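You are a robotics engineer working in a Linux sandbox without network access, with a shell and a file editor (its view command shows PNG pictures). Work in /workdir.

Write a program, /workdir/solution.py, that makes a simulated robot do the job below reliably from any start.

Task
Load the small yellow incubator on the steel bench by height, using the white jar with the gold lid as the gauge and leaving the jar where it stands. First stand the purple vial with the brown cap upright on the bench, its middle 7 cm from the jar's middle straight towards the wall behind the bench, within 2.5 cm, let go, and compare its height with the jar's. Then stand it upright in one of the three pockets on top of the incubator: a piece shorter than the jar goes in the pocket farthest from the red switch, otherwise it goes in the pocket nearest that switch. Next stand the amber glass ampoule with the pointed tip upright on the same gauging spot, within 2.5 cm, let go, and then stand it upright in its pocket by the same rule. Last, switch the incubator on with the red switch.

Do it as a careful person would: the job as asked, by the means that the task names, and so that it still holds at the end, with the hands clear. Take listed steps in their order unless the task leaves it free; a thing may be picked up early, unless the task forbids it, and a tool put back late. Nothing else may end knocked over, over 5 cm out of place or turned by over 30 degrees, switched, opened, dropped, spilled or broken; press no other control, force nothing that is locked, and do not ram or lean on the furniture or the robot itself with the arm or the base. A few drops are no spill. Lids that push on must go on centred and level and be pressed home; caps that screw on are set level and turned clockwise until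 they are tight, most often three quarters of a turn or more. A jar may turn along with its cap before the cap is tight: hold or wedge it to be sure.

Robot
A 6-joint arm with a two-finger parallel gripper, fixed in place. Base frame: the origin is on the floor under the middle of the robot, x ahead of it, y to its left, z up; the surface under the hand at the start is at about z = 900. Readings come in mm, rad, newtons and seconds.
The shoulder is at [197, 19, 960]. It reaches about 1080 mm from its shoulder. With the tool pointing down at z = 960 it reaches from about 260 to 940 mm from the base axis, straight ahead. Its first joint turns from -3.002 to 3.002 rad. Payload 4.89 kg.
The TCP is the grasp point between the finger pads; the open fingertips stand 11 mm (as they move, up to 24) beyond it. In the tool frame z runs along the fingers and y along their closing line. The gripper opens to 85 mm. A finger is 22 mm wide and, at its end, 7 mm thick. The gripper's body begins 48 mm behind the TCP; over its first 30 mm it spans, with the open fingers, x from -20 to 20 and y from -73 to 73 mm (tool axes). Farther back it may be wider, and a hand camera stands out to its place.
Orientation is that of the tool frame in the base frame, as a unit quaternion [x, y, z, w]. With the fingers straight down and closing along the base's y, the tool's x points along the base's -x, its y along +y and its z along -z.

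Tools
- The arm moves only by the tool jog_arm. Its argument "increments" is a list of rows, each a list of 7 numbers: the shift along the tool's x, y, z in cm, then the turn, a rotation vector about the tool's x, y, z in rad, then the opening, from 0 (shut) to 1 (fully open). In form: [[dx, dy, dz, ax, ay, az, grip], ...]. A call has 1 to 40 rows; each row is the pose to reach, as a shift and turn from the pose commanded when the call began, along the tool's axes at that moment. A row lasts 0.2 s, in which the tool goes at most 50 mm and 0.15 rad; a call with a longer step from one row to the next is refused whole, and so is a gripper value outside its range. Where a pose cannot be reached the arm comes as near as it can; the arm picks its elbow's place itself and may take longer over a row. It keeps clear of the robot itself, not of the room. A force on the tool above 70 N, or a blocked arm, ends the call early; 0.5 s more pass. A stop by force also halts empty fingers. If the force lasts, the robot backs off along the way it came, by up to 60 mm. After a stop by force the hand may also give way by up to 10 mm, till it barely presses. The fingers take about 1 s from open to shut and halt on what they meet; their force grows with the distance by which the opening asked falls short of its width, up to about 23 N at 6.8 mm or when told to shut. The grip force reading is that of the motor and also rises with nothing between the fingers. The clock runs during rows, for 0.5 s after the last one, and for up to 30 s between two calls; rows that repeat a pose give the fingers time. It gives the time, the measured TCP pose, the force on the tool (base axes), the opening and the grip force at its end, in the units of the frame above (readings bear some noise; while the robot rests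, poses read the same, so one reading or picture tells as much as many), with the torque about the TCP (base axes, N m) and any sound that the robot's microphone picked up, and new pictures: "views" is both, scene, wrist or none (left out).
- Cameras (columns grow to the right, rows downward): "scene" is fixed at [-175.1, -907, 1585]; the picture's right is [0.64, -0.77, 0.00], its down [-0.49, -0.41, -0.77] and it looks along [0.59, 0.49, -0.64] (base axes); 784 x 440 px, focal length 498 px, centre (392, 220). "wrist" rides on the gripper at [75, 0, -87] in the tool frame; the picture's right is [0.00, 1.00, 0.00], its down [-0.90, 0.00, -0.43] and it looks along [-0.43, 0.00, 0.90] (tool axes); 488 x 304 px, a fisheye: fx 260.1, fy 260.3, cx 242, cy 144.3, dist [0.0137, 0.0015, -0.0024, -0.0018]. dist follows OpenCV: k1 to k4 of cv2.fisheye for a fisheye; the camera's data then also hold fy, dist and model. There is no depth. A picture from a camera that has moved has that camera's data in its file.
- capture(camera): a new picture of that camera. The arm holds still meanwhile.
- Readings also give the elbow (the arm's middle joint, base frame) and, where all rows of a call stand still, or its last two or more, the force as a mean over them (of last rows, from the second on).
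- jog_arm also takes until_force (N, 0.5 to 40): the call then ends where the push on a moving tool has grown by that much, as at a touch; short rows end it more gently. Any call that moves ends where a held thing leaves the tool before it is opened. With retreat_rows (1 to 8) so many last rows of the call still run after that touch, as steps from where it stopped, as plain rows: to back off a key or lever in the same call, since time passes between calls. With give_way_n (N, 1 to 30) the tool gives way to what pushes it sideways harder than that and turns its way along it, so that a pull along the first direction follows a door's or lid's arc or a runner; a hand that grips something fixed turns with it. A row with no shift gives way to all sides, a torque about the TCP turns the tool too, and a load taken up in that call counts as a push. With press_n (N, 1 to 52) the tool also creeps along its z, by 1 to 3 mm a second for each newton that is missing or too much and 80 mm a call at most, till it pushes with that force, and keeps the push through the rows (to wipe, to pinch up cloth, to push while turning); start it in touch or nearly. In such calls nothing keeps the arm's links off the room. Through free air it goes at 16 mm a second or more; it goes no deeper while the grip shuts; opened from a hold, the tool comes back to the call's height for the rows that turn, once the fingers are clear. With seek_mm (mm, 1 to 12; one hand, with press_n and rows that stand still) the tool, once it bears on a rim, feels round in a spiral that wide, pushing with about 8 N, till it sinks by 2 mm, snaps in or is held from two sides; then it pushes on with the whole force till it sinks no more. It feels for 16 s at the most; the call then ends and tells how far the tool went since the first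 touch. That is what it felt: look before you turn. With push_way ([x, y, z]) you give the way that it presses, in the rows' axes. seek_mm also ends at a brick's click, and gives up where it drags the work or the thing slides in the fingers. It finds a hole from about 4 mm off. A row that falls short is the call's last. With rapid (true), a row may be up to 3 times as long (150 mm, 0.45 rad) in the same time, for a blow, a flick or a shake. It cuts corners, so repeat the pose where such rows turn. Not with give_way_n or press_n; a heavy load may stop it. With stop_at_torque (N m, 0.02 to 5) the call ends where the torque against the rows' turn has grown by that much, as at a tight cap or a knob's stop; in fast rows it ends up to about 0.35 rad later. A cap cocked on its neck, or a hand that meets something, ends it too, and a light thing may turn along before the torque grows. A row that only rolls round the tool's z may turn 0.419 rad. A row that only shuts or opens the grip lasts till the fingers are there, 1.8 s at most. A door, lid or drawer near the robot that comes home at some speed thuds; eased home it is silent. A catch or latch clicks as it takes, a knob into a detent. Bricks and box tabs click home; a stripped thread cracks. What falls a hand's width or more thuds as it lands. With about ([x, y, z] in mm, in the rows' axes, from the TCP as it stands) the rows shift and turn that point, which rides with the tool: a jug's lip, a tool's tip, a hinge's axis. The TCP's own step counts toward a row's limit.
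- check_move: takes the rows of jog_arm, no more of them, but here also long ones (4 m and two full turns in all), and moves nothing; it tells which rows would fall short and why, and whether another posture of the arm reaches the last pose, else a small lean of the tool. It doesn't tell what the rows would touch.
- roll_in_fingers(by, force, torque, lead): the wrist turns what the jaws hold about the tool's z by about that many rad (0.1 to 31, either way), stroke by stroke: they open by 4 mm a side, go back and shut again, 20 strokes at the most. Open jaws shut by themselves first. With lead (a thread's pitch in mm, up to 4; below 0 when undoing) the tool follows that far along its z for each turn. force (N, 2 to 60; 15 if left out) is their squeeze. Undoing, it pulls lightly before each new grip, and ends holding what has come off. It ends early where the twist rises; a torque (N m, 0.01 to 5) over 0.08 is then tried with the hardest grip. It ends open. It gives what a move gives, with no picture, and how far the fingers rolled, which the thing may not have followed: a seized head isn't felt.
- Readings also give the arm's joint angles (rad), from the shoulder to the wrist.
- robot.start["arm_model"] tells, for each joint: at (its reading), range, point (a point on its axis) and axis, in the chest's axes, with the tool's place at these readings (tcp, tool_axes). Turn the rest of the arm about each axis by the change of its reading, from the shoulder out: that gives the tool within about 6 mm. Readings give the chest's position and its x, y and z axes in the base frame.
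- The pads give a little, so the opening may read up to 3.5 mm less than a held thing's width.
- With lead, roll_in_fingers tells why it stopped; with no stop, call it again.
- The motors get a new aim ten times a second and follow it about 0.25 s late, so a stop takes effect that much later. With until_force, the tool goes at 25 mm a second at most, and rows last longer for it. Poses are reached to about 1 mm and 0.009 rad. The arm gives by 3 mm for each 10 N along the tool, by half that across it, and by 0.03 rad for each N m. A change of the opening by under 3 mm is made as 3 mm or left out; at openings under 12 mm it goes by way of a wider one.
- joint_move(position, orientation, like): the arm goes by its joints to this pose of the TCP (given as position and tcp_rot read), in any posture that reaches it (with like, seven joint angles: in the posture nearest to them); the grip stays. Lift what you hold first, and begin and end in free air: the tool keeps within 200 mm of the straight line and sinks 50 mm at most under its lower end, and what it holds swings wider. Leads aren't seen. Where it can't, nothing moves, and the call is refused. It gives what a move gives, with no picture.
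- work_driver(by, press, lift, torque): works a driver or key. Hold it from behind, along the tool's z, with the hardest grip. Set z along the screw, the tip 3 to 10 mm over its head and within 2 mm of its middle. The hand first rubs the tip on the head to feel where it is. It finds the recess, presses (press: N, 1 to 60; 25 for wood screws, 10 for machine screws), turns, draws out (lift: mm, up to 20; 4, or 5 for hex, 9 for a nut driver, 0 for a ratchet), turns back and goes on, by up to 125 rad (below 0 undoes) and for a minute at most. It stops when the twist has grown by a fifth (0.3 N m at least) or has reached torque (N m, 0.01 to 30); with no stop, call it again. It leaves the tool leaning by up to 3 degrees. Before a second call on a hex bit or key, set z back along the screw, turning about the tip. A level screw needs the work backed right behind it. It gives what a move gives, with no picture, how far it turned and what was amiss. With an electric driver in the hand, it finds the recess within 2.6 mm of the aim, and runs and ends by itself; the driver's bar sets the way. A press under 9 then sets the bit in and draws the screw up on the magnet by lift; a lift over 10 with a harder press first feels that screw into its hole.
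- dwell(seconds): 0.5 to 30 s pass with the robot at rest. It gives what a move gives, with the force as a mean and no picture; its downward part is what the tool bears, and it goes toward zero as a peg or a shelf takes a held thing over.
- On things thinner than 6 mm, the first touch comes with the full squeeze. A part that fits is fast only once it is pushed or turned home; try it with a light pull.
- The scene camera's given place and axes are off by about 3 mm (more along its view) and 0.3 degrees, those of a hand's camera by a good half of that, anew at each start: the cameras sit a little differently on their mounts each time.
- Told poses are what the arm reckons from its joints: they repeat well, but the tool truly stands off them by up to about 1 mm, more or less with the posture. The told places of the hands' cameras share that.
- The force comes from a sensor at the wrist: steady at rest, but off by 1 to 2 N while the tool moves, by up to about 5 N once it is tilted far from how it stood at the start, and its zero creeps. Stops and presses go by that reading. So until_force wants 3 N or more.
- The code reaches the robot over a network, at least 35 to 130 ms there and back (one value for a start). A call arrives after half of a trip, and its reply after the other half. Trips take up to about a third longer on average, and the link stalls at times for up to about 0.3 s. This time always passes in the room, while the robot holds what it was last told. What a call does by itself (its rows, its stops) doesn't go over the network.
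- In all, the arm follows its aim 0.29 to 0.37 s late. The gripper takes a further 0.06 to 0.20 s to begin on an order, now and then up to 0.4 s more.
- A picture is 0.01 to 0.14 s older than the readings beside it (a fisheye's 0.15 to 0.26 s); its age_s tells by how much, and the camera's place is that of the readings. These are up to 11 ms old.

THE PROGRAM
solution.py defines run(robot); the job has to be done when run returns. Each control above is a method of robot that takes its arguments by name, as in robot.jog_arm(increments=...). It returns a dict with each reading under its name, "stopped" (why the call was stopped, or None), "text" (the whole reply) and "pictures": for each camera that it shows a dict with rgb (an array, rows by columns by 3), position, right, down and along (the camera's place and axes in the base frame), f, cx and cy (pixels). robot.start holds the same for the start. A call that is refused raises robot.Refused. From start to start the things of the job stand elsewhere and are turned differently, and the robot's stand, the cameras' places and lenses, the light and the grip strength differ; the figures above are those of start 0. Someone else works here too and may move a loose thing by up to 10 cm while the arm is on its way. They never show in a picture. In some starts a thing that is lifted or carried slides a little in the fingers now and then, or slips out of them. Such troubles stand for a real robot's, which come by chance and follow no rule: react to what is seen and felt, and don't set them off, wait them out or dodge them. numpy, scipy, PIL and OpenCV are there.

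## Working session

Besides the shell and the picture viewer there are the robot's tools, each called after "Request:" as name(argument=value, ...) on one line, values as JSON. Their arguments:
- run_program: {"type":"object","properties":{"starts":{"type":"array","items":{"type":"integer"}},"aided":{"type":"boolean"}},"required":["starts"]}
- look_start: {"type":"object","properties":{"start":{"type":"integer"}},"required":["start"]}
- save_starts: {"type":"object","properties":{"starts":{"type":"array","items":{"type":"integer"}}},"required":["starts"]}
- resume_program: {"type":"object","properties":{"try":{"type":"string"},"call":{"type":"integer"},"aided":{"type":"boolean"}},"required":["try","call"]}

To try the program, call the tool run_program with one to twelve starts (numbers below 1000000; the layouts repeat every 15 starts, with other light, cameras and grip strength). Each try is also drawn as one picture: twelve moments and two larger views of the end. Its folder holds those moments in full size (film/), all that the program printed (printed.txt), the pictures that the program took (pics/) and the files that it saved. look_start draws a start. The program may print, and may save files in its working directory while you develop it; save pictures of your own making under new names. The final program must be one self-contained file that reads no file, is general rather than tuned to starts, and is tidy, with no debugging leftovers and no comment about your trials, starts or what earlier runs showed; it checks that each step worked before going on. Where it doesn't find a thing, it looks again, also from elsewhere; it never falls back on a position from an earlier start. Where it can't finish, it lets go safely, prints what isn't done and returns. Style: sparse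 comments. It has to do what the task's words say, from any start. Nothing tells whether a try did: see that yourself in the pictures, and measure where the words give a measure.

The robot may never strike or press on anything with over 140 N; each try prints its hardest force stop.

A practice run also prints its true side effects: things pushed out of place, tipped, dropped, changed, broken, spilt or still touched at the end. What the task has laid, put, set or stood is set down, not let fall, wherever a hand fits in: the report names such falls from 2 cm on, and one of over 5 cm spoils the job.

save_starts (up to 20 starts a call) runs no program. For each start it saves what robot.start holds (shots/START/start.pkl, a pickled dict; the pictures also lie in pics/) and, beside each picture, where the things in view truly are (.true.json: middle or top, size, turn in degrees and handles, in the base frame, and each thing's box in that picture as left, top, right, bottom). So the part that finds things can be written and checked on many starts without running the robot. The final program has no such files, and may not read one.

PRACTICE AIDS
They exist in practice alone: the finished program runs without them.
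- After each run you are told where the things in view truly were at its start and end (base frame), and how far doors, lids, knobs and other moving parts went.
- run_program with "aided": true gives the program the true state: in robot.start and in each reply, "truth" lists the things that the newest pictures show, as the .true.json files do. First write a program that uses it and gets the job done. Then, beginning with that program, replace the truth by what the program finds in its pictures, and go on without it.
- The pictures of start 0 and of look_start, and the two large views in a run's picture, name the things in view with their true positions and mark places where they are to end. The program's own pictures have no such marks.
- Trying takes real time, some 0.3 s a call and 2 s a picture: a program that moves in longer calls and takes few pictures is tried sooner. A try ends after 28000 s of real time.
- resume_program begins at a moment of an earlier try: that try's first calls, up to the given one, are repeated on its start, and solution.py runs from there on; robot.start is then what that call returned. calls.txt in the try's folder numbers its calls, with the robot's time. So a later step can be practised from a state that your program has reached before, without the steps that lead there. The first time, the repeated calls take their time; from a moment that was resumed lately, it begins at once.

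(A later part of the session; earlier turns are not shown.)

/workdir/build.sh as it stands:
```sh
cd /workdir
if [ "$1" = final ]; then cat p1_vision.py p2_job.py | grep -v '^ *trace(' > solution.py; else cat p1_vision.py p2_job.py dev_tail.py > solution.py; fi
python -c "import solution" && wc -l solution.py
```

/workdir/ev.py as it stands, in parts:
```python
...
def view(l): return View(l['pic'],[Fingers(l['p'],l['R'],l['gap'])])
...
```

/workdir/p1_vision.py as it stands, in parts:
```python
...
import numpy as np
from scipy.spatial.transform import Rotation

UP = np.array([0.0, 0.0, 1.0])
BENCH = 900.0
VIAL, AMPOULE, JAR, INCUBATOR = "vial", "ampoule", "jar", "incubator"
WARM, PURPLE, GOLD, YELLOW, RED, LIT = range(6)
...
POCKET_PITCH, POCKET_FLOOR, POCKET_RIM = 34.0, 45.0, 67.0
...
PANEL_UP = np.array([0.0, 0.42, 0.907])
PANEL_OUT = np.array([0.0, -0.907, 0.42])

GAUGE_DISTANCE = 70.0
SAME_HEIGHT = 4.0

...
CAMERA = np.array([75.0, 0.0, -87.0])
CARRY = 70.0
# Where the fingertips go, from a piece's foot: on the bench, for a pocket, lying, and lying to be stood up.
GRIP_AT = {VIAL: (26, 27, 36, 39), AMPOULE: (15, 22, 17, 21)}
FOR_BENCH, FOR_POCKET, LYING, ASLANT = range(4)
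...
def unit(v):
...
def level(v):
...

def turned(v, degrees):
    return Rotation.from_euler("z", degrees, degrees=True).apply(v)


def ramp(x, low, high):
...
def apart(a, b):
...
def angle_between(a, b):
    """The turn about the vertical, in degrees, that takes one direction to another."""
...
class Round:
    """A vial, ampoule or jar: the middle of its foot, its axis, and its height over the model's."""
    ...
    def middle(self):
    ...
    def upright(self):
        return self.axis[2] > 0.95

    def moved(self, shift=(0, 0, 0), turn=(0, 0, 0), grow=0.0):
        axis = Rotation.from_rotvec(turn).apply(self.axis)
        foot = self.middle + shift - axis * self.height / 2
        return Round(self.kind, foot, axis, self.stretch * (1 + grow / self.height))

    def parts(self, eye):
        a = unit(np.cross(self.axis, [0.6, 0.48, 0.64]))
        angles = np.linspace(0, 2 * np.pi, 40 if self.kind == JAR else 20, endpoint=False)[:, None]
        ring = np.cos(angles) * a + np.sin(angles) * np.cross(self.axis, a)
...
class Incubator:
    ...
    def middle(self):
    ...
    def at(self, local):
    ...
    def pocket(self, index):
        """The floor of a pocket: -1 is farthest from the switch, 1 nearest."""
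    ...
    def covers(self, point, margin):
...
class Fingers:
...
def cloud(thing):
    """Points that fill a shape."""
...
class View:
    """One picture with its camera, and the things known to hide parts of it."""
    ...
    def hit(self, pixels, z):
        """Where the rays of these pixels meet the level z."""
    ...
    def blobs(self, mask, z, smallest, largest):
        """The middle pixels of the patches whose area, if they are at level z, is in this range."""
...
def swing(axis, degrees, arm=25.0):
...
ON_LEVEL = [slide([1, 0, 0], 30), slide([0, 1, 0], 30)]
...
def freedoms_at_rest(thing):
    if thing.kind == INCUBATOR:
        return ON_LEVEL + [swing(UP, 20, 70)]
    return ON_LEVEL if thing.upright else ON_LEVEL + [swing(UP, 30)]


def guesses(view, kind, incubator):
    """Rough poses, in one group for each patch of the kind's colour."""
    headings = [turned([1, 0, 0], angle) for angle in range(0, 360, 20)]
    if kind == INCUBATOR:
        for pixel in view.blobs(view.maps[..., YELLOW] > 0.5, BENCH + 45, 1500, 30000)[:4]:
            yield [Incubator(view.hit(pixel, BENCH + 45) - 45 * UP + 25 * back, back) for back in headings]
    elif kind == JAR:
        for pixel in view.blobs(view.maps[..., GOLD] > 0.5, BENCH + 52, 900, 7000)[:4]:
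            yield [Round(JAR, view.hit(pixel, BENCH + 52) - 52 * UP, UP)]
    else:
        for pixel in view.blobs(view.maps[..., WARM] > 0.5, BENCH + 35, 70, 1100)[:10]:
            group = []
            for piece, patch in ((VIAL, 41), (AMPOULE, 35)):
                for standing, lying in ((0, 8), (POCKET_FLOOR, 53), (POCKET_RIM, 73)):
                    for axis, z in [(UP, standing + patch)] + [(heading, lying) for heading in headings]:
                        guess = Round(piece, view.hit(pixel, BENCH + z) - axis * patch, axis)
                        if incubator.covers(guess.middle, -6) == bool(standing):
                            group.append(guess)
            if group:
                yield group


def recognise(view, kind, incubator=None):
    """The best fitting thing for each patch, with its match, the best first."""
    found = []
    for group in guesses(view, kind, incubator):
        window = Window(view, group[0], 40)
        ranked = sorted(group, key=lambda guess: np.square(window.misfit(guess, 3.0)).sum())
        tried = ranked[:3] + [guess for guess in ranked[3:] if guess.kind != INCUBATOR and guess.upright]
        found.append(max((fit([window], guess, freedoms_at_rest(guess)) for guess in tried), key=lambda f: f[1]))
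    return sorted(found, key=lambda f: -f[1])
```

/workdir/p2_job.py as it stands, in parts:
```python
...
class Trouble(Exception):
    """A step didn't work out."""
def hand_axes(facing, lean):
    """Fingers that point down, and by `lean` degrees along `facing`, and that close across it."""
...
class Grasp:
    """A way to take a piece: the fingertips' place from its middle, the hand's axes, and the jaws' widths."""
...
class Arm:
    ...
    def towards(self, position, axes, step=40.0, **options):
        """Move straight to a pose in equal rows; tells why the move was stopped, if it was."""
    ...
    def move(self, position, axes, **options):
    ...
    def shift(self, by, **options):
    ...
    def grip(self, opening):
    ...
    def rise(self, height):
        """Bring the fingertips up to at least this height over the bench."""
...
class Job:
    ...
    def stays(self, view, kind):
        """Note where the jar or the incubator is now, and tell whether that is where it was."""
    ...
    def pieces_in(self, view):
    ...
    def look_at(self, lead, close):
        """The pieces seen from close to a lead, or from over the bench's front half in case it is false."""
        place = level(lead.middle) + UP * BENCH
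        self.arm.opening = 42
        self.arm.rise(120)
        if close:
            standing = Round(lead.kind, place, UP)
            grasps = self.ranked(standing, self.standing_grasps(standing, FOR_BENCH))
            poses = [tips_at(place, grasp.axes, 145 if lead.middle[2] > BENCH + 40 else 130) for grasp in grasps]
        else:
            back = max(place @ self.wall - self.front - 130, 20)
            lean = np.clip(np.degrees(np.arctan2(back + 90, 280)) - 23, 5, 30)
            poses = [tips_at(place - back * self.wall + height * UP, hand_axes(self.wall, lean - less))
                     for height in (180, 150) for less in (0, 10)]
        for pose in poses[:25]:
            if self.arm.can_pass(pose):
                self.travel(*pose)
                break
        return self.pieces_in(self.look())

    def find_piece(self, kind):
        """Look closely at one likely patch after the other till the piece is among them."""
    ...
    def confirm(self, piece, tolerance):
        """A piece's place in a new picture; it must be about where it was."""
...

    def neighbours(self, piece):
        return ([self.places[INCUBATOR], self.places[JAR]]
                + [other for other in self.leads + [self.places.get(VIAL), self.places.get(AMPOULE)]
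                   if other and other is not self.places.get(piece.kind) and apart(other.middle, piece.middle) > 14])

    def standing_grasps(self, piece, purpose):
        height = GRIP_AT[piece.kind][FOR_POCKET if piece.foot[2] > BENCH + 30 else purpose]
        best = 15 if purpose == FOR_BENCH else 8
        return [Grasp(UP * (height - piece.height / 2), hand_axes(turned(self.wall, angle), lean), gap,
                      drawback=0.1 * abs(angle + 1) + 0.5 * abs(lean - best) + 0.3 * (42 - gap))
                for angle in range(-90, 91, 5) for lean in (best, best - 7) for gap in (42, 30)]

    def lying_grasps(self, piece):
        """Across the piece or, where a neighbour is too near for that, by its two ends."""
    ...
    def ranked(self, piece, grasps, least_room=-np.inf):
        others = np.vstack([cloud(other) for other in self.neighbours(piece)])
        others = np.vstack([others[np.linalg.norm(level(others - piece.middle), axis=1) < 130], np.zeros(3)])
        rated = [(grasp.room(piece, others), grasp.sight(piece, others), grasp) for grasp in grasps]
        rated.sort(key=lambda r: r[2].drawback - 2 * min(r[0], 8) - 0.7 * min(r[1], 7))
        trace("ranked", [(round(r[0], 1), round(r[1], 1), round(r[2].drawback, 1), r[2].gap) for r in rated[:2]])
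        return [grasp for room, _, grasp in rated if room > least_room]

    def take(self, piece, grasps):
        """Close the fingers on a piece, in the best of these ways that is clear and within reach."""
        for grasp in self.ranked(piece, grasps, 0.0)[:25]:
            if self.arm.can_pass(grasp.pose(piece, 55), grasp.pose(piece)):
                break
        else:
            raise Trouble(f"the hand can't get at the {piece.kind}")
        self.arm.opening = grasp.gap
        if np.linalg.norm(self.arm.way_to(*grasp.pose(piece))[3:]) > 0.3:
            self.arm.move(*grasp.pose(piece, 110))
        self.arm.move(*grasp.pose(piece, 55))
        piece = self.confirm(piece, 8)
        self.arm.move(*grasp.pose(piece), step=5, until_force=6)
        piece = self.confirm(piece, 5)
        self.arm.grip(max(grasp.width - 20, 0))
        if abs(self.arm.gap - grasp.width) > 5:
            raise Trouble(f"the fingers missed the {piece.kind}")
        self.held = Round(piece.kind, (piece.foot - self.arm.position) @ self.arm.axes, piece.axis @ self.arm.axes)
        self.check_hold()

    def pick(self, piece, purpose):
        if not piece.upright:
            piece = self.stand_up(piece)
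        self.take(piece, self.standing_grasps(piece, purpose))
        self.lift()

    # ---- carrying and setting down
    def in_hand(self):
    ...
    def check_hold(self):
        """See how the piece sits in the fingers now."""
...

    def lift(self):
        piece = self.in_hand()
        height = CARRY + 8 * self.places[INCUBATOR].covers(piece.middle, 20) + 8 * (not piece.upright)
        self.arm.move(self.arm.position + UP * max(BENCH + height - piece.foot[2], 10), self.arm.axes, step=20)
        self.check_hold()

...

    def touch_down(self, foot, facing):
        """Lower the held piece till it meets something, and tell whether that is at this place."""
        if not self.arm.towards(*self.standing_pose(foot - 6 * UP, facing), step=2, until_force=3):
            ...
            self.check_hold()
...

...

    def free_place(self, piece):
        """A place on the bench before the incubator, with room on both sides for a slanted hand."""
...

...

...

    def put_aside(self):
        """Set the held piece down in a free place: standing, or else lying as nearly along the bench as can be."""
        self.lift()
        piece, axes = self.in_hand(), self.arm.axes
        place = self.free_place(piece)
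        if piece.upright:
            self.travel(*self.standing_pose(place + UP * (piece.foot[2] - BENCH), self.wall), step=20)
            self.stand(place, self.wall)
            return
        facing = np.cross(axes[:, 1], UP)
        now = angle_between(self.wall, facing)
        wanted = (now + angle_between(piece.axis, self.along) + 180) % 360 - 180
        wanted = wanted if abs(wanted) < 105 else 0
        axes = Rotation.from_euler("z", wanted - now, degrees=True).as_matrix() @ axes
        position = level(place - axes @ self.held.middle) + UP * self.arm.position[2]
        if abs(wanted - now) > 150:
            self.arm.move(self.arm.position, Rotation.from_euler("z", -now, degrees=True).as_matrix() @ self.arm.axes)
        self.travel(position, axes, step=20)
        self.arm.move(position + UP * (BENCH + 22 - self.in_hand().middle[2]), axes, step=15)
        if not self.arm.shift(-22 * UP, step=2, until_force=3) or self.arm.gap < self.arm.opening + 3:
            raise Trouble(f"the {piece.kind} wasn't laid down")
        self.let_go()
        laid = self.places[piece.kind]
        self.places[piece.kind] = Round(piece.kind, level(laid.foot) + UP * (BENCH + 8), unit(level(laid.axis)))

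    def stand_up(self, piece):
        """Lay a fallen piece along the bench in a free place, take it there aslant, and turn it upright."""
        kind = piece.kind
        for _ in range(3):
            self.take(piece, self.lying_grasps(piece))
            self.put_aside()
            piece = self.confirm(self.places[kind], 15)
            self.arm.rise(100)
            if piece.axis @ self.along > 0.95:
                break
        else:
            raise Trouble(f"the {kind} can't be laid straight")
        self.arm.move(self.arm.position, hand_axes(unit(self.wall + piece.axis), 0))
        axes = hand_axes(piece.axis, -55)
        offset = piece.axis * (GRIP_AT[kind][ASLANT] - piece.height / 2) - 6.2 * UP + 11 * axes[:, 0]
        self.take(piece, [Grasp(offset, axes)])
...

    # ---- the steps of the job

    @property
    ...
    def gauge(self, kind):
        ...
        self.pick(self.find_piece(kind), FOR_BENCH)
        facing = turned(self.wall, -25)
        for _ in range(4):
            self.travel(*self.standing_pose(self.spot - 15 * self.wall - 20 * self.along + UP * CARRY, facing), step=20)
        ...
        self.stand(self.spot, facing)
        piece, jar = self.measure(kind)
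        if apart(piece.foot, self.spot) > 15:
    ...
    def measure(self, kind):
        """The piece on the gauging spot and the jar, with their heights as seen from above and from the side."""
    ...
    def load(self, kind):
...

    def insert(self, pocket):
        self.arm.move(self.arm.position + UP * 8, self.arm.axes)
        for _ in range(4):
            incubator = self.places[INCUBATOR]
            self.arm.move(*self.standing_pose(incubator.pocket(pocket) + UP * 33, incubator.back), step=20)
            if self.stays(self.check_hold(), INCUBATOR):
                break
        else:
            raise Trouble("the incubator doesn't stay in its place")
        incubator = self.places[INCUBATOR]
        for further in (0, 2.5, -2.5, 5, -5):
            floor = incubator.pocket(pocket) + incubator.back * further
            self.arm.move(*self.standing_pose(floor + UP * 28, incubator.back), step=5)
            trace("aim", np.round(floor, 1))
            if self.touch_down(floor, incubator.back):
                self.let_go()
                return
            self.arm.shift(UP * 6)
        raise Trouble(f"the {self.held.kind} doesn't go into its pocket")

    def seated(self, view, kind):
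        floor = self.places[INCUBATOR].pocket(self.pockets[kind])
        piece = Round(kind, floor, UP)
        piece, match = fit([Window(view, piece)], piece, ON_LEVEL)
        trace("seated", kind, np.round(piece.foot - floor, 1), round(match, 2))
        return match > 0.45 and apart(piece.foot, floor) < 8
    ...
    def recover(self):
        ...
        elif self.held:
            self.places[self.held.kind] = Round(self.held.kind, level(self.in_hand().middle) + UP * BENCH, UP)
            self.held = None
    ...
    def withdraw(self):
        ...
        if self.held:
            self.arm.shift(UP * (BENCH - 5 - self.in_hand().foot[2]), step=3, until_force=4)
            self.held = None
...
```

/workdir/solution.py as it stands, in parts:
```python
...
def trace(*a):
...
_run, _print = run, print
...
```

View /workdir/runs/013_start20/film.png

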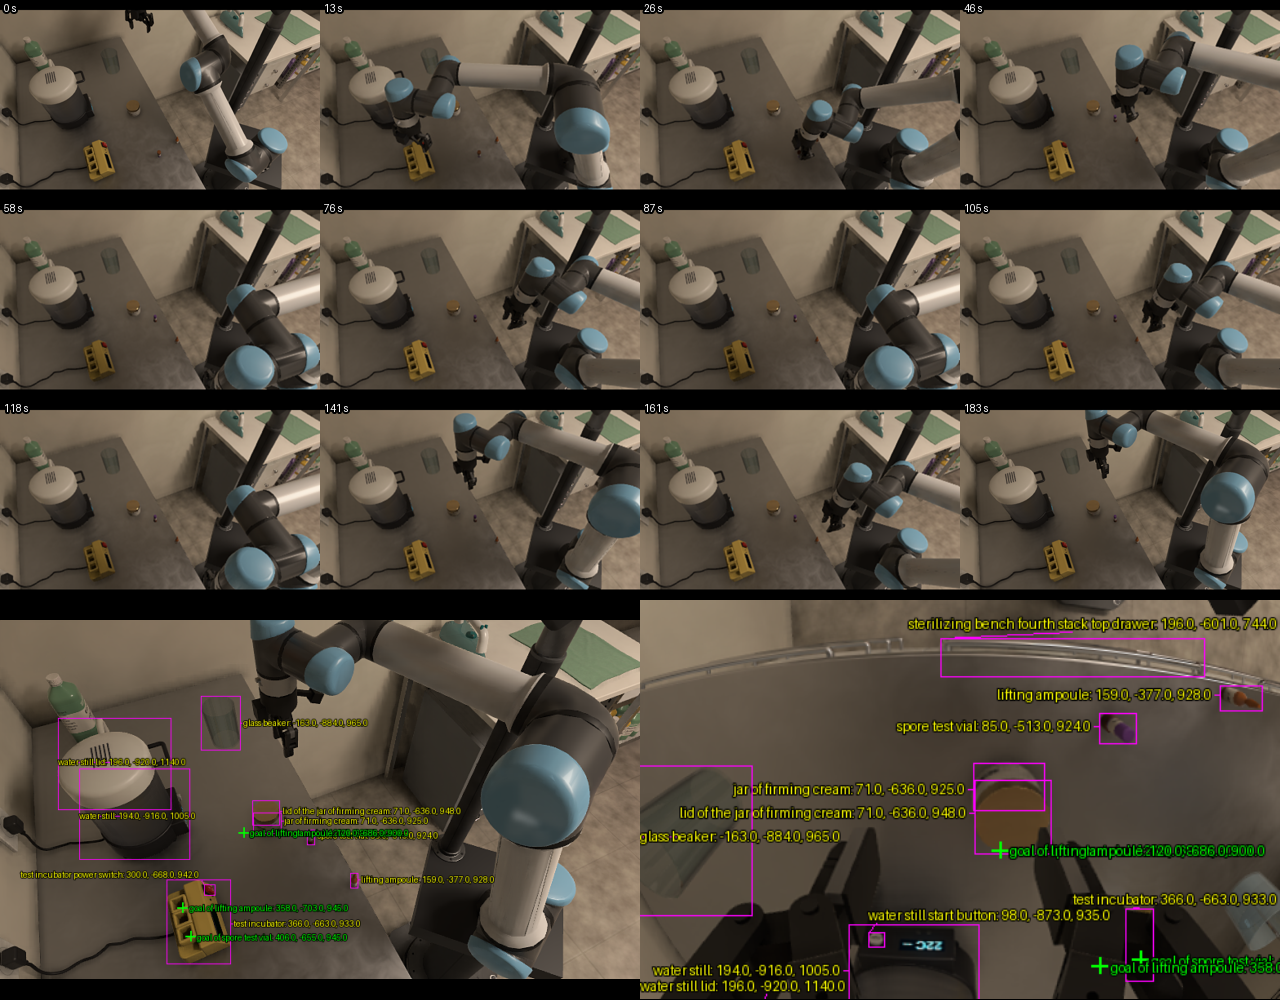

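```bash
cd /workdir && cat show.py; ls runs/013_start20 runs/013_start20/film; sed -n 25,36p runs/013_start20/calls.txt | cut -c1-400; python show.py runs/013_start20 "[10,11,12,13,14,15]" 3 1.3
```

```text
import pickle,sys
from mont import mont
L=pickle.load(open(sys.argv[1]+'/log.pkl','rb'))
idx=eval(sys.argv[2])
mont([L[i]['pic']['rgb'] for i in idx],'v/a.png',int(sys.argv[3]),float(sys.argv[4]),[f"{i} {L[i]['tag']}" for i in idx])
print(len(L))
runs/013_start20:
calls.txt
film
film.png
log.pkl
pics
printed.txt
solution.py
trace.txt

runs/013_start20/film:
00_0s.png
01_13s.png
02_26s.png
03_46s.png
04_58s.png
05_76s.png
06_87s.png
07_105s.png
08_118s.png
09_141s.png
10_161s.png
11_183s.png
25 25.9 s jog_arm
26 25.9 s capture
27 28.0 s jog_arm
28 28.0 s capture
29 29.9 s jog_arm
30 30.0 s capture
31 33.0 s jog_arm
32 34.5 s jog_arm
33 34.8 s check_move
34 37.3 s jog_arm
35 37.3 s capture
36 37.6 s check_move
57
```

View /workdir/v/a.png

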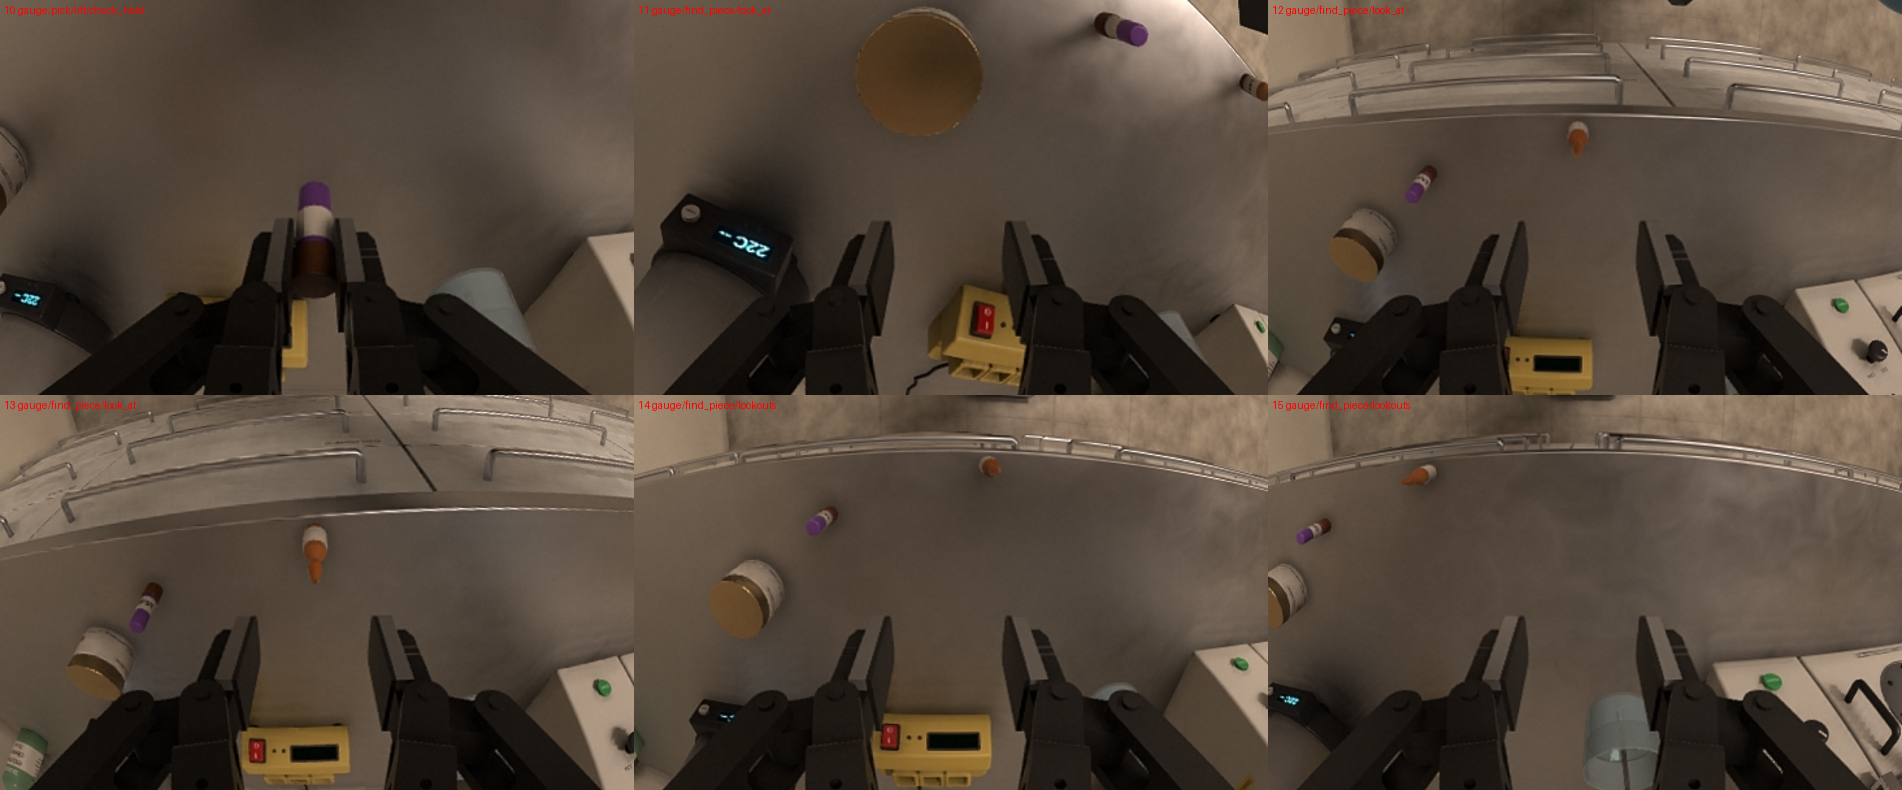

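```bash
cd /workdir && cp p1_vision.py v/p1_v3.py && cp p2_job.py v/p2_v3.py && python - <<'E'
s=open('p1_vision.py').read()
def rep(a,b):
    global s
    assert s.count(a)==1,(s.count(a),a)
    s=s.replace(a,b)
rep("from scipy.spatial.transform import Rotation\n","from scipy.spatial import KDTree\nfrom scipy.spatial.transform import Rotation\n")
rep("CARRY = 70.0\n","LOW, HIGH = 22.0, 78.0\n")
rep("""        return self.axis[2] > 0.95
""","""        return self.axis[2] > 0.95

    @property
    def lying(self):
        return abs(self.axis[2]) < 0.5

    @property
    def bottom(self):
        return self.middle[2] - abs(self.axis[2]) * self.height / 2 - np.linalg.norm(self.axis[:2]) * self.radius
""")
rep("""    return ON_LEVEL if thing.upright else ON_LEVEL + [swing(UP, 30)]
""","""    return ON_LEVEL + [swing(UP, 30)] if thing.lying else ON_LEVEL
""")
rep("""        for pixel in view.blobs(view.maps[..., WARM] > 0.5, BENCH + 35, 70, 1100)[:10]:
            group = []
            for piece, patch in ((VIAL, 41), (AMPOULE, 35)):
                for standing, lying in ((0, 8), (POCKET_FLOOR, 53), (POCKET_RIM, 73)):
                    for axis, z in [(UP, standing + patch)] + [(heading, lying) for heading in headings]:
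                        guess = Round(piece, view.hit(pixel, BENCH + z) - axis * patch, axis)
                        if incubator.covers(guess.middle, -6) == bool(standing):
                            group.append(guess)
            if group:
                yield group
""","""        for colour, patches in ((WARM, {VIAL: 41, AMPOULE: 35}), (PURPLE, {VIAL: 8})):
            for pixel in view.blobs(view.maps[..., colour] > 0.5, BENCH + 35, 70, 1100)[:10]:
                group = []
                for (piece, patch), (standing, lying) in product(patches.items(), RESTS):
                    poses = [(UP, standing + patch)] + [(heading, lying) for heading in headings]
                    for axis, z in poses + [(-UP, standing + 48 - patch)] * (piece == VIAL):
                        guess = Round(piece, view.hit(pixel, BENCH + z) - axis * patch, axis)
                        if incubator.covers(guess.middle, -6) == bool(standing):
                            group.append(guess)
                if group:
                    yield group
""")
rep("""PANEL_OUT = np.array([0.0, -0.907, 0.42])
""","""PANEL_OUT = np.array([0.0, -0.907, 0.42])
# Heights of a standing piece's foot and of a lying one's axis: on the bench and on the incubator.
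RESTS = [(0, 8), (POCKET_FLOOR, 53), (POCKET_RIM, 73)]
""")
rep("guess.kind != INCUBATOR and guess.upright]","guess.kind != INCUBATOR and not guess.lying]")
rep("""    return sorted(found, key=lambda f: -f[1])
""","""    found.sort(key=lambda f: -f[1])
    return [(thing, match) for rank, (thing, match) in enumerate(found)
            if all(np.linalg.norm(thing.middle - better.middle) > 14 for better, _ in found[:rank])]
""")
open('p1_vision.py','w').write(s)
E
cat ev3.py | head -50; grep -h calibrate runs/013*/trace.txt | grep '^   '; grep -E "aim|touch|seated|display|stays inc" runs/013_start9/trace.txt | grep '^   '; grep switch_on runs/013_start9/trace.txt | grep -v pic | cut -c1-200;  grep switch_on runs/013_start13/trace.txt | grep -v pic | cut -c1-200
```

```text
from ev import *
import solution as S
for dd,L in load('runs/00[35]_*'):
    for l in L:
        if l['tag'] in('over','over2'):
            t=inc(L[0]); t.back=turned(t.back,17.); t0=time.time(); r=S.wall_direction(view(l),t); print(dd,l['tag'],r and (round(np.degrees(np.arcsin(r[0]@U)),1),r[1]),round(time.time()-t0,1))
   calibrate [-3.9  2.7  0.8] [0.1]
   calibrate [-3.6  0.8  4.3] [0.1]
   calibrate [-2.  -0.1  3.8] [0.1]
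   stays incubator [ 419.7 -715.3  900. ] 0.94
   stays incubator [ 418.  -716.7  900. ] 0.92
   stays incubator [ 418.5 -715.6  900. ] 0.93
   touch [-0.1 -0.3 -0.5]
   stays incubator [ 419.6 -716.   900. ] 0.97
   aim [ 443.6 -691.9  945. ]
   touch [ 0.1 -0.6 -1.2]
   stays incubator [ 419.5 -716.3  900. ] 0.93
   seated vial [0.1 0.7 0. ] 0.61
   touch [-0.  -0.2 -0.5]
   stays incubator [ 419.2 -716.4  900. ] 0.93
   aim [ 395.1 -740.4  945. ]
   touch [-0.1 -0.6  0.5]
   stays incubator [ 419.5 -716.3  900. ] 0.91
   seated ampoule [-0.6 -0.6  0. ] 0.81
   stays incubator [ 419.1 -716.5  900. ] 0.91
   seated vial [0.1 0.6 0. ] 0.62
   seated ampoule [-0.2 -1.   0. ] 0.81
   stays incubator [ 419.4 -716.5  900. ] 0.91
   display 0.0
   stays incubator [ 420.2 -717.7  900. ] 0.86
   stays incubator [ 420.  -716.7  900. ] 0.89
   display 0.512012987012987
   stays incubator [ 419.9 -716.8  900. ] 0.9
   seated vial [0.1 0.5 0. ] 0.64
   seated ampoule [-0.4 -0.9  0. ] 0.83
c111 t156 switch_on/is_on/look_at_incubator/travel [391.6, -687.7, 1058.8] F[0.1, 0.0, -0.8] gap 84.7 0.1  
c113 t159 switch_on [391.6, -687.7, 1058.8] F[0.1, 0.1, -0.8] gap 0.0 17.9  
c114 t161 switch_on [293.7, -661.5, 1040.1] F[-0.6, -0.9, -1.7] gap 0.0 17.5  
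c116 t164 switch_on [323.0, -691.6, 978.1] F[-0.9, -0.6, -1.9] gap 0.0 17.9  
c117 t165 switch_on [323.8, -692.2, 977.2] F[-0.9, -0.9, -1.7] gap 0.0 18.5  
c118 t167 switch_on [324.4, -692.9, 976.1] F[-1.2, -0.8, -2.2] gap 0.0 18.5  
c119 t168 switch_on [324.4, -693.3, 975.0] F[-1.8, 0.9, -0.1] gap 0.0 13.0  
c120 t170 switch_on [324.5, -693.3, 975.0] F[-3.9, 0.4, 1.7] gap 0.0 12.5  
c121 t171 switch_on [324.6, -693.4, 974.9] F[-5.7, 3.1, 3.6] gap 0.0 13.4  
c122 t172 switch_on [325.2, -694.2, 974.9] F[-6.2, 3.8, 6.1] gap 0.0 12.9  
c123 t174 switch_on [326.7, -695.3, 973.6] F[-2.6, 2.4, 5.8] gap 0.0 13.2  ['heard: click']
c124 t176 switch_on [298.7, -667.4, 1027.0] F[-0.5, -1.0, -2.2] gap 0.0 17.5  
c125 t177 switch_on/is_on/look_at_incubator [298.7, -667.2, 1044.1] F[-0.7, -0.8, -2.7] gap 77.5 0.0  
c126 t179 switch_on/is_on/look_at_incubator/travel [392.6, -690.2, 1058.4] F[-0.1, 0.4, -0.9] gap 84.7 0.0  
c110 t143 switch_on/is_on/look_at_incubator/travel [391.4, -687.4, 1058.3] F[-0.4, 0.0, -0.2] gap 84.7 0.1  
c112 t146 switch_on [391.4, -687.4, 1058.3] F[-0.4, -0.2, 0.0] gap 0.0 23.9  
c113 t148 switch_on [293.0, -659.3, 1039.6] F[0.2, 0.4, 0.4] gap 0.0 23.4  
c115 t151 switch_on [322.9, -689.7, 978.6] F[0.0, 0.3, 0.6] gap 0.0 23.2  
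c116 t152 switch_on [323.5, -690.6, 977.7] F[-0.1, -0.2, 0.4] gap 0.0 23.5  
c117 t153 switch_on [324.1, -691.2, 975.5] F[0.2, 0.4, 0.1] gap 0.0 23.0  
c118 t155 switch_on [324.6, -692.2, 974.6] F[-0.1, 0.5, 0.1] gap 0.0 23.4  
c119 t156 switch_on [324.7, -692.3, 974.5] F[-1.3, 2.5, 1.8] gap 0.0 19.1  
c120 t157 switch_on [324.7, -692.4, 974.5] F[-1.8, 3.2, 3.7] gap 0.0 19.3  
c121 t158 switch_on [325.1, -692.7, 974.5] F[-3.1, 6.2, 7.2] gap 0.0 19.0  
c122 t160 switch_on [327.0, -693.9, 972.9] F[-0.7, 3.8, 7.3] gap 0.0 19.1  ['heard: click']
c123 t162 switch_on [299.4, -665.9, 1028.0] F[-0.2, -0.2, 0.1] gap 0.0 23.0  
c124 t163 switch_on/is_on/look_at_incubator [299.3, -666.0, 1044.0] F[0.0, 0.4, -0.3] gap 84.7 0.7  
c125 t165 switch_on/is_on/look_at_incubator/travel [391.7, -688.8, 1057.8] F[0.2, -0.6, -0.1] gap 85.1 0.2  
```

```bash
cd /workdir && python - <<'E'
s=open('p2_job.py').read()
def rep(a,b):
    global s
    assert s.count(a)==1,(s.count(a),a)
    s=s.replace(a,b)
def between(a,b,new):
    global s
    i=s.index(a); j=s.index(b,i)
    s=s[:i]+new+s[j:]

between("    def neighbours(self, piece):","    def standing_grasps",'''    def obstacles(self, piece):
        """Points on the known things round a piece."""
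        others = [other for other in self.leads + [self.places.get(VIAL), self.places.get(AMPOULE)]
                  if other and other is not self.places.get(piece.kind) and apart(other.middle, piece.middle) > 14]
        return np.vstack([cloud(other) for other in others + [self.places[INCUBATOR], self.places[JAR]]])

''')
rep("        height = GRIP_AT[piece.kind][FOR_POCKET if piece.foot[2] > BENCH + 30 else purpose]","        height = GRIP_AT[piece.kind][FOR_POCKET if piece.bottom > BENCH + 30 else purpose]")
rep("""        others = np.vstack([cloud(other) for other in self.neighbours(piece)])
        others = np.vstack([others[""","""        others = self.obstacles(piece)
        others = np.vstack([others[""")
rep("""        self.check_hold()

    def pick(self, piece, purpose):
        if not piece.upright:
            piece = self.stand_up(piece)
        self.take(piece, self.standing_grasps(piece, purpose))
        self.lift()
""","""        self.check_hold()

    def pick(self, piece, purpose):
        if not piece.upright:
            piece = self.stand_up(piece)
        self.take(piece, self.standing_grasps(piece, purpose))
""")
between("    def lift(self):","    def touch_down",'''    def holding_pose(self, place, axes, height=0.0):
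        """The pose that has the held piece over a place, with its lowest point so far above it."""
        piece = Round(self.held.kind, axes @ self.held.foot, axes @ self.held.axis)
        return place - level(piece.middle) + UP * (height - piece.bottom), axes

    def upright_axes(self, facing):
        return hand_axes(facing, np.degrees(np.arctan2(-self.held.axis[0], -self.held.axis[2])))

    def notice(self, view):
        """Take note of things that aren't where they were."""
        for kind in (JAR, INCUBATOR):
            for thing, match in recognise(view, kind)[:1]:
                if match > 0.72 and apart(thing.foot, self.places[kind].foot) > 15:
                    trace("noticed", kind, np.round(thing.foot))
                    self.places[kind] = thing
        seen = self.pieces_in(view)
        self.leads = seen + [old for old in self.leads if all(apart(old.middle, new.middle) > 25 for new in seen)]

    def next_leg(self, start, end):
        """Where to go next, keeping off other things and the bench's edge, and the room on that leg."""
        tree = KDTree(np.unique(level(self.obstacles(self.in_hand())), axis=0))

        def room(a, b):
            return tree.query(level(np.linspace(a, b, 50)))[0]

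        def cost(a, b):
            off_lane = abs(np.linspace(a, b, 50) @ self.wall - self.front - 160)
            return apart(a, b) * np.mean(1 + 40 * ramp(room(a, b), 60, 15) ** 2 + 3 * ramp(off_lane, 60, 160))

        reach = int(apart(start, end) / 2) + 90
        vias = [(start + end) / 2 + self.along * aside + self.wall * ahead
                for aside in range(-reach, reach + 1, 30) for ahead in range(-150, 151, 30)]
        via = min(vias, key=lambda via: cost(start, via) + cost(via, end))
        if cost(start, end) < cost(start, via) + cost(via, end) + 25:
            via = end
        leg = start + (via - start) * min(1.0, 160 / max(apart(via, start), 1))
        return leg, room(start, leg).min()

    def carry(self, place, axes):
        """Carry the held piece over a place on the bench: low where there is room, so that it can't fall far."""
        view = None
        for _ in range(12):
            piece = self.in_hand()
            here = on_bench(piece.middle)
            if apart(here, place) < 5:
                return
            leg, room = self.next_leg(here, place)
            height = LOW if room > (50 if piece.lying else 28) else HIGH
            trace("leg", np.round(leg), round(room), height)
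            if abs(BENCH + height - piece.bottom) > 8:
                self.arm.move(*self.holding_pose(here, self.arm.axes, height), step=15)
                self.check_hold()
            self.arm.move(*self.holding_pose(leg, axes, height), step=20)
            self.notice(self.check_hold())
        raise Trouble(f"there is no way for the {self.held.kind}")

'''.replace("        view = None\n",""))
between("    def touch_down","    def free_place",'''    def touch_down(self, place, axes):
        """Lower the held piece till it meets something, and tell whether that is at this place."""
        if not self.arm.towards(*self.holding_pose(place, axes, -6), step=2, until_force=3):
            raise Trouble(f"the {self.held.kind} met nothing to rest on")
        if self.in_hand().bottom > place[2] + 4 or self.arm.gap < self.arm.opening + 3:
            self.check_hold()
        trace("touch", np.round(self.in_hand().foot - place, 1))
        return self.in_hand().bottom < place[2] + 7

    def let_go(self):
        self.places[self.held.kind], self.held = self.in_hand(), None
        self.arm.grip(min(self.arm.gap + 17, 85))
        self.arm.move(self.arm.position - self.arm.axes[:, 2] * 60, self.arm.axes, step=15)

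    def set_down(self, place, axes):
        self.arm.move(*self.holding_pose(place, axes, 16), step=15)
        self.check_hold()
        if not self.touch_down(place, axes):
            raise Trouble(f"the {self.held.kind} was held up on its way down")
        self.let_go()

''')
rep("""        others = np.vstack([cloud(other) for other in self.neighbours(piece)])

        def worth""","""        others = self.obstacles(piece)

        def worth""")
between("    def put_aside(self):","    # ---- the steps of the job",'''    def put_aside(self):
        """Set the held piece down in a free place: upright if it is so, or else lying along the bench."""
        piece, axes = self.in_hand(), self.arm.axes
        place = self.free_place(piece)
        self.carry(place, axes)
        if piece.upright:
            self.set_down(place, axes)
            return
        now = angle_between(self.wall, np.cross(axes[:, 1], UP))
        wanted = (now + angle_between(piece.axis, self.along) + 180) % 360 - 180
        halfway = about_up(-now) @ axes
        if not piece.lying:
            axes = hand_axes(self.along, -55)
        else:
            axes = about_up(wanted if abs(wanted) < 105 else 0) @ halfway
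        self.arm.move(*self.holding_pose(place, halfway, 30))
        self.arm.move(*self.holding_pose(place, axes, 30))
        self.set_down(place, axes)
        laid = self.places[piece.kind]
        self.places[piece.kind] = Round(piece.kind, on_bench(laid.foot) + 8 * UP, unit(level(laid.axis)))

    def stand_up(self, piece):
        """Lay a fallen piece along the bench in a free place, take it there aslant, and turn it upright."""
        kind = piece.kind
        for _ in range(4):
            self.take(piece, self.lying_grasps(piece) if piece.lying else self.standing_grasps(piece, FOR_BENCH))
            self.put_aside()
            piece = self.confirm(self.places[kind], 15)
            self.arm.rise(100)
            if piece.axis @ self.along > 0.95:
                break
        else:
            raise Trouble(f"the {kind} can't be laid straight")
        self.arm.move(self.arm.position, hand_axes(unit(self.wall + piece.axis), 0))
        axes = hand_axes(piece.axis, -55)
        offset = piece.axis * (GRIP_AT[kind][ASLANT] - piece.height / 2) - 6.2 * UP + 11 * axes[:, 0]
        self.take(piece, [Grasp(offset, axes)])
        self.arm.move(self.arm.position + UP * 45, axes, step=15)
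        self.set_down(on_bench(piece.middle), self.upright_axes(piece.axis))
        piece = self.find_piece(kind)
        if not piece.upright:
            raise Trouble(f"the {kind} fell over again")
        return piece

''')
between("""        facing = turned(self.wall, -25)
""","        piece, jar = self.measure(kind)","""        axes = self.upright_axes(turned(self.wall, -25))
        for _ in range(4):
            self.carry(self.spot - 15 * self.wall - 80 * self.along, axes)
            if self.stays(self.check_hold(), JAR):
                break
        else:
            raise Trouble("the jar doesn't stay in its place")
        spot = self.spot
        self.carry(spot, axes)
        self.set_down(spot, axes)
""")
between("    def insert(self, pocket):","    def seated(",'''    def insert(self, pocket):
        for _ in range(4):
            incubator = self.places[INCUBATOR]
            axes = self.upright_axes(incubator.back)
            if not incubator.covers(self.in_hand().middle, 20):
                self.carry(incubator.at([pocket * POCKET_PITCH, -125, 0]), axes)
            self.arm.move(*self.holding_pose(on_bench(self.in_hand().middle), self.arm.axes, HIGH), step=15)
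            self.check_hold()
            self.arm.move(*self.holding_pose(on_bench(incubator.pocket(pocket)), axes, HIGH), step=20)
            if self.stays(self.check_hold(), INCUBATOR):
                break
        else:
            raise Trouble("the incubator doesn't stay in its place")
        incubator = self.places[INCUBATOR]
        for further in (0, 2.5, -2.5, 5, -5):
            floor = incubator.pocket(pocket) + incubator.back * further
            self.arm.move(*self.holding_pose(floor, axes, 28), step=5)
            trace("aim", np.round(floor, 1))
            if self.touch_down(floor, axes):
                self.let_go()
                return
            self.arm.shift(UP * 6)
        raise Trouble(f"the {self.held.kind} doesn't go into its pocket")

''')
rep("        place = level(lead.middle) + UP * BENCH\n","        place = on_bench(lead.middle)\n")
rep("Round(self.held.kind, level(self.in_hand().middle) + UP * BENCH, UP)","Round(self.held.kind, on_bench(self.in_hand().middle), UP)")
rep("self.arm.shift(UP * (BENCH - 5 - self.in_hand().foot[2]), step=3, until_force=4)","self.arm.shift(UP * (BENCH - 5 - self.in_hand().bottom), step=3, until_force=4)")
rep("""        self.held = Round(piece.kind, (piece.foot - self.arm.position) @ self.arm.axes, piece.axis @ self.arm.axes)
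""","""        self.held = Round(piece.kind, (piece.foot - self.arm.position) @ self.arm.axes, piece.axis @ self.arm.axes)
""")
open('p2_job.py','w').write(s)
s=open('p1_vision.py').read()
rep('''def turned(v, degrees):
    return Rotation.from_euler("z", degrees, degrees=True).apply(v)
''','''def on_bench(point):
    return level(point) + UP * BENCH


def about_up(degrees):
    return Rotation.from_euler("z", degrees, degrees=True).as_matrix()


def turned(v, degrees):
    return about_up(degrees) @ v
''')
open('p1_vision.py','w').write(s)
E
grep -n "standing_pose\|self.lift\|neighbours\|CARRY\|self.stand(" p2_job.py; sh build.sh; python -m pyflakes solution.py 2>&1 | head
cat > t1.py <<'E'
import pickle,time,numpy as np, solution as S
L=pickle.load(open('runs/013_start20/log.pkl','rb'))
inc=S.recognise(S.View(L[4]['pic']),S.INCUBATOR)[0][0]
for i in range(11,22):
    l=L[i]; t=time.time()
    v=S.View(l['pic'],[S.Fingers(l['p'],l['R'],l['gap'])])
    S._print(i,[(p.kind,np.round(p.middle).tolist(),round(p.axis[2]),round(m,2)) for p,m in S.recognise(v,S.VIAL,inc) if m>.3],round(time.time()-t,1))
E
python t1.py
```

```text
1189 solution.py
python3.13: No module named pyflakes
11 [('vial', [82.0, -509.0, 924.0], -1, 0.77), ('ampoule', [158.0, -369.0, 928.0], 1, 0.67)] 0.4
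12 [('ampoule', [157.0, -376.0, 928.0], 1, 0.85), ('vial', [81.0, -513.0, 924.0], -1, 0.81)] 0.4
13 [('ampoule', [158.0, -377.0, 928.0], 1, 0.85), ('vial', [81.0, -514.0, 924.0], -1, 0.84)] 0.8
14 [('ampoule', [156.0, -375.0, 928.0], 1, 0.83), ('vial', [81.0, -513.0, 924.0], -1, 0.8)] 0.5
15 [('ampoule', [153.0, -377.0, 928.0], 1, 0.82), ('vial', [78.0, -514.0, 924.0], -1, 0.8)] 0.4
16 [('vial', [83.0, -510.0, 924.0], -1, 0.75), ('ampoule', [159.0, -372.0, 928.0], 1, 0.74)] 0.3
17 [] 0.2
18 [('ampoule', [151.0, -379.0, 928.0], 1, 0.81), ('ampoule', [283.0, -748.0, 908.0], 0, 0.38)] 0.5
19 [('vial', [83.0, -509.0, 924.0], -1, 0.76), ('ampoule', [157.0, -372.0, 928.0], 1, 0.76)] 0.3
20 [('vial', [82.0, -509.0, 924.0], -1, 0.78), ('ampoule', [158.0, -369.0, 928.0], 1, 0.53)] 0.4
21 [('vial', [81.0, -513.0, 924.0], -1, 0.81), ('ampoule', [156.0, -374.0, 928.0], 1, 0.8)] 0.4
```

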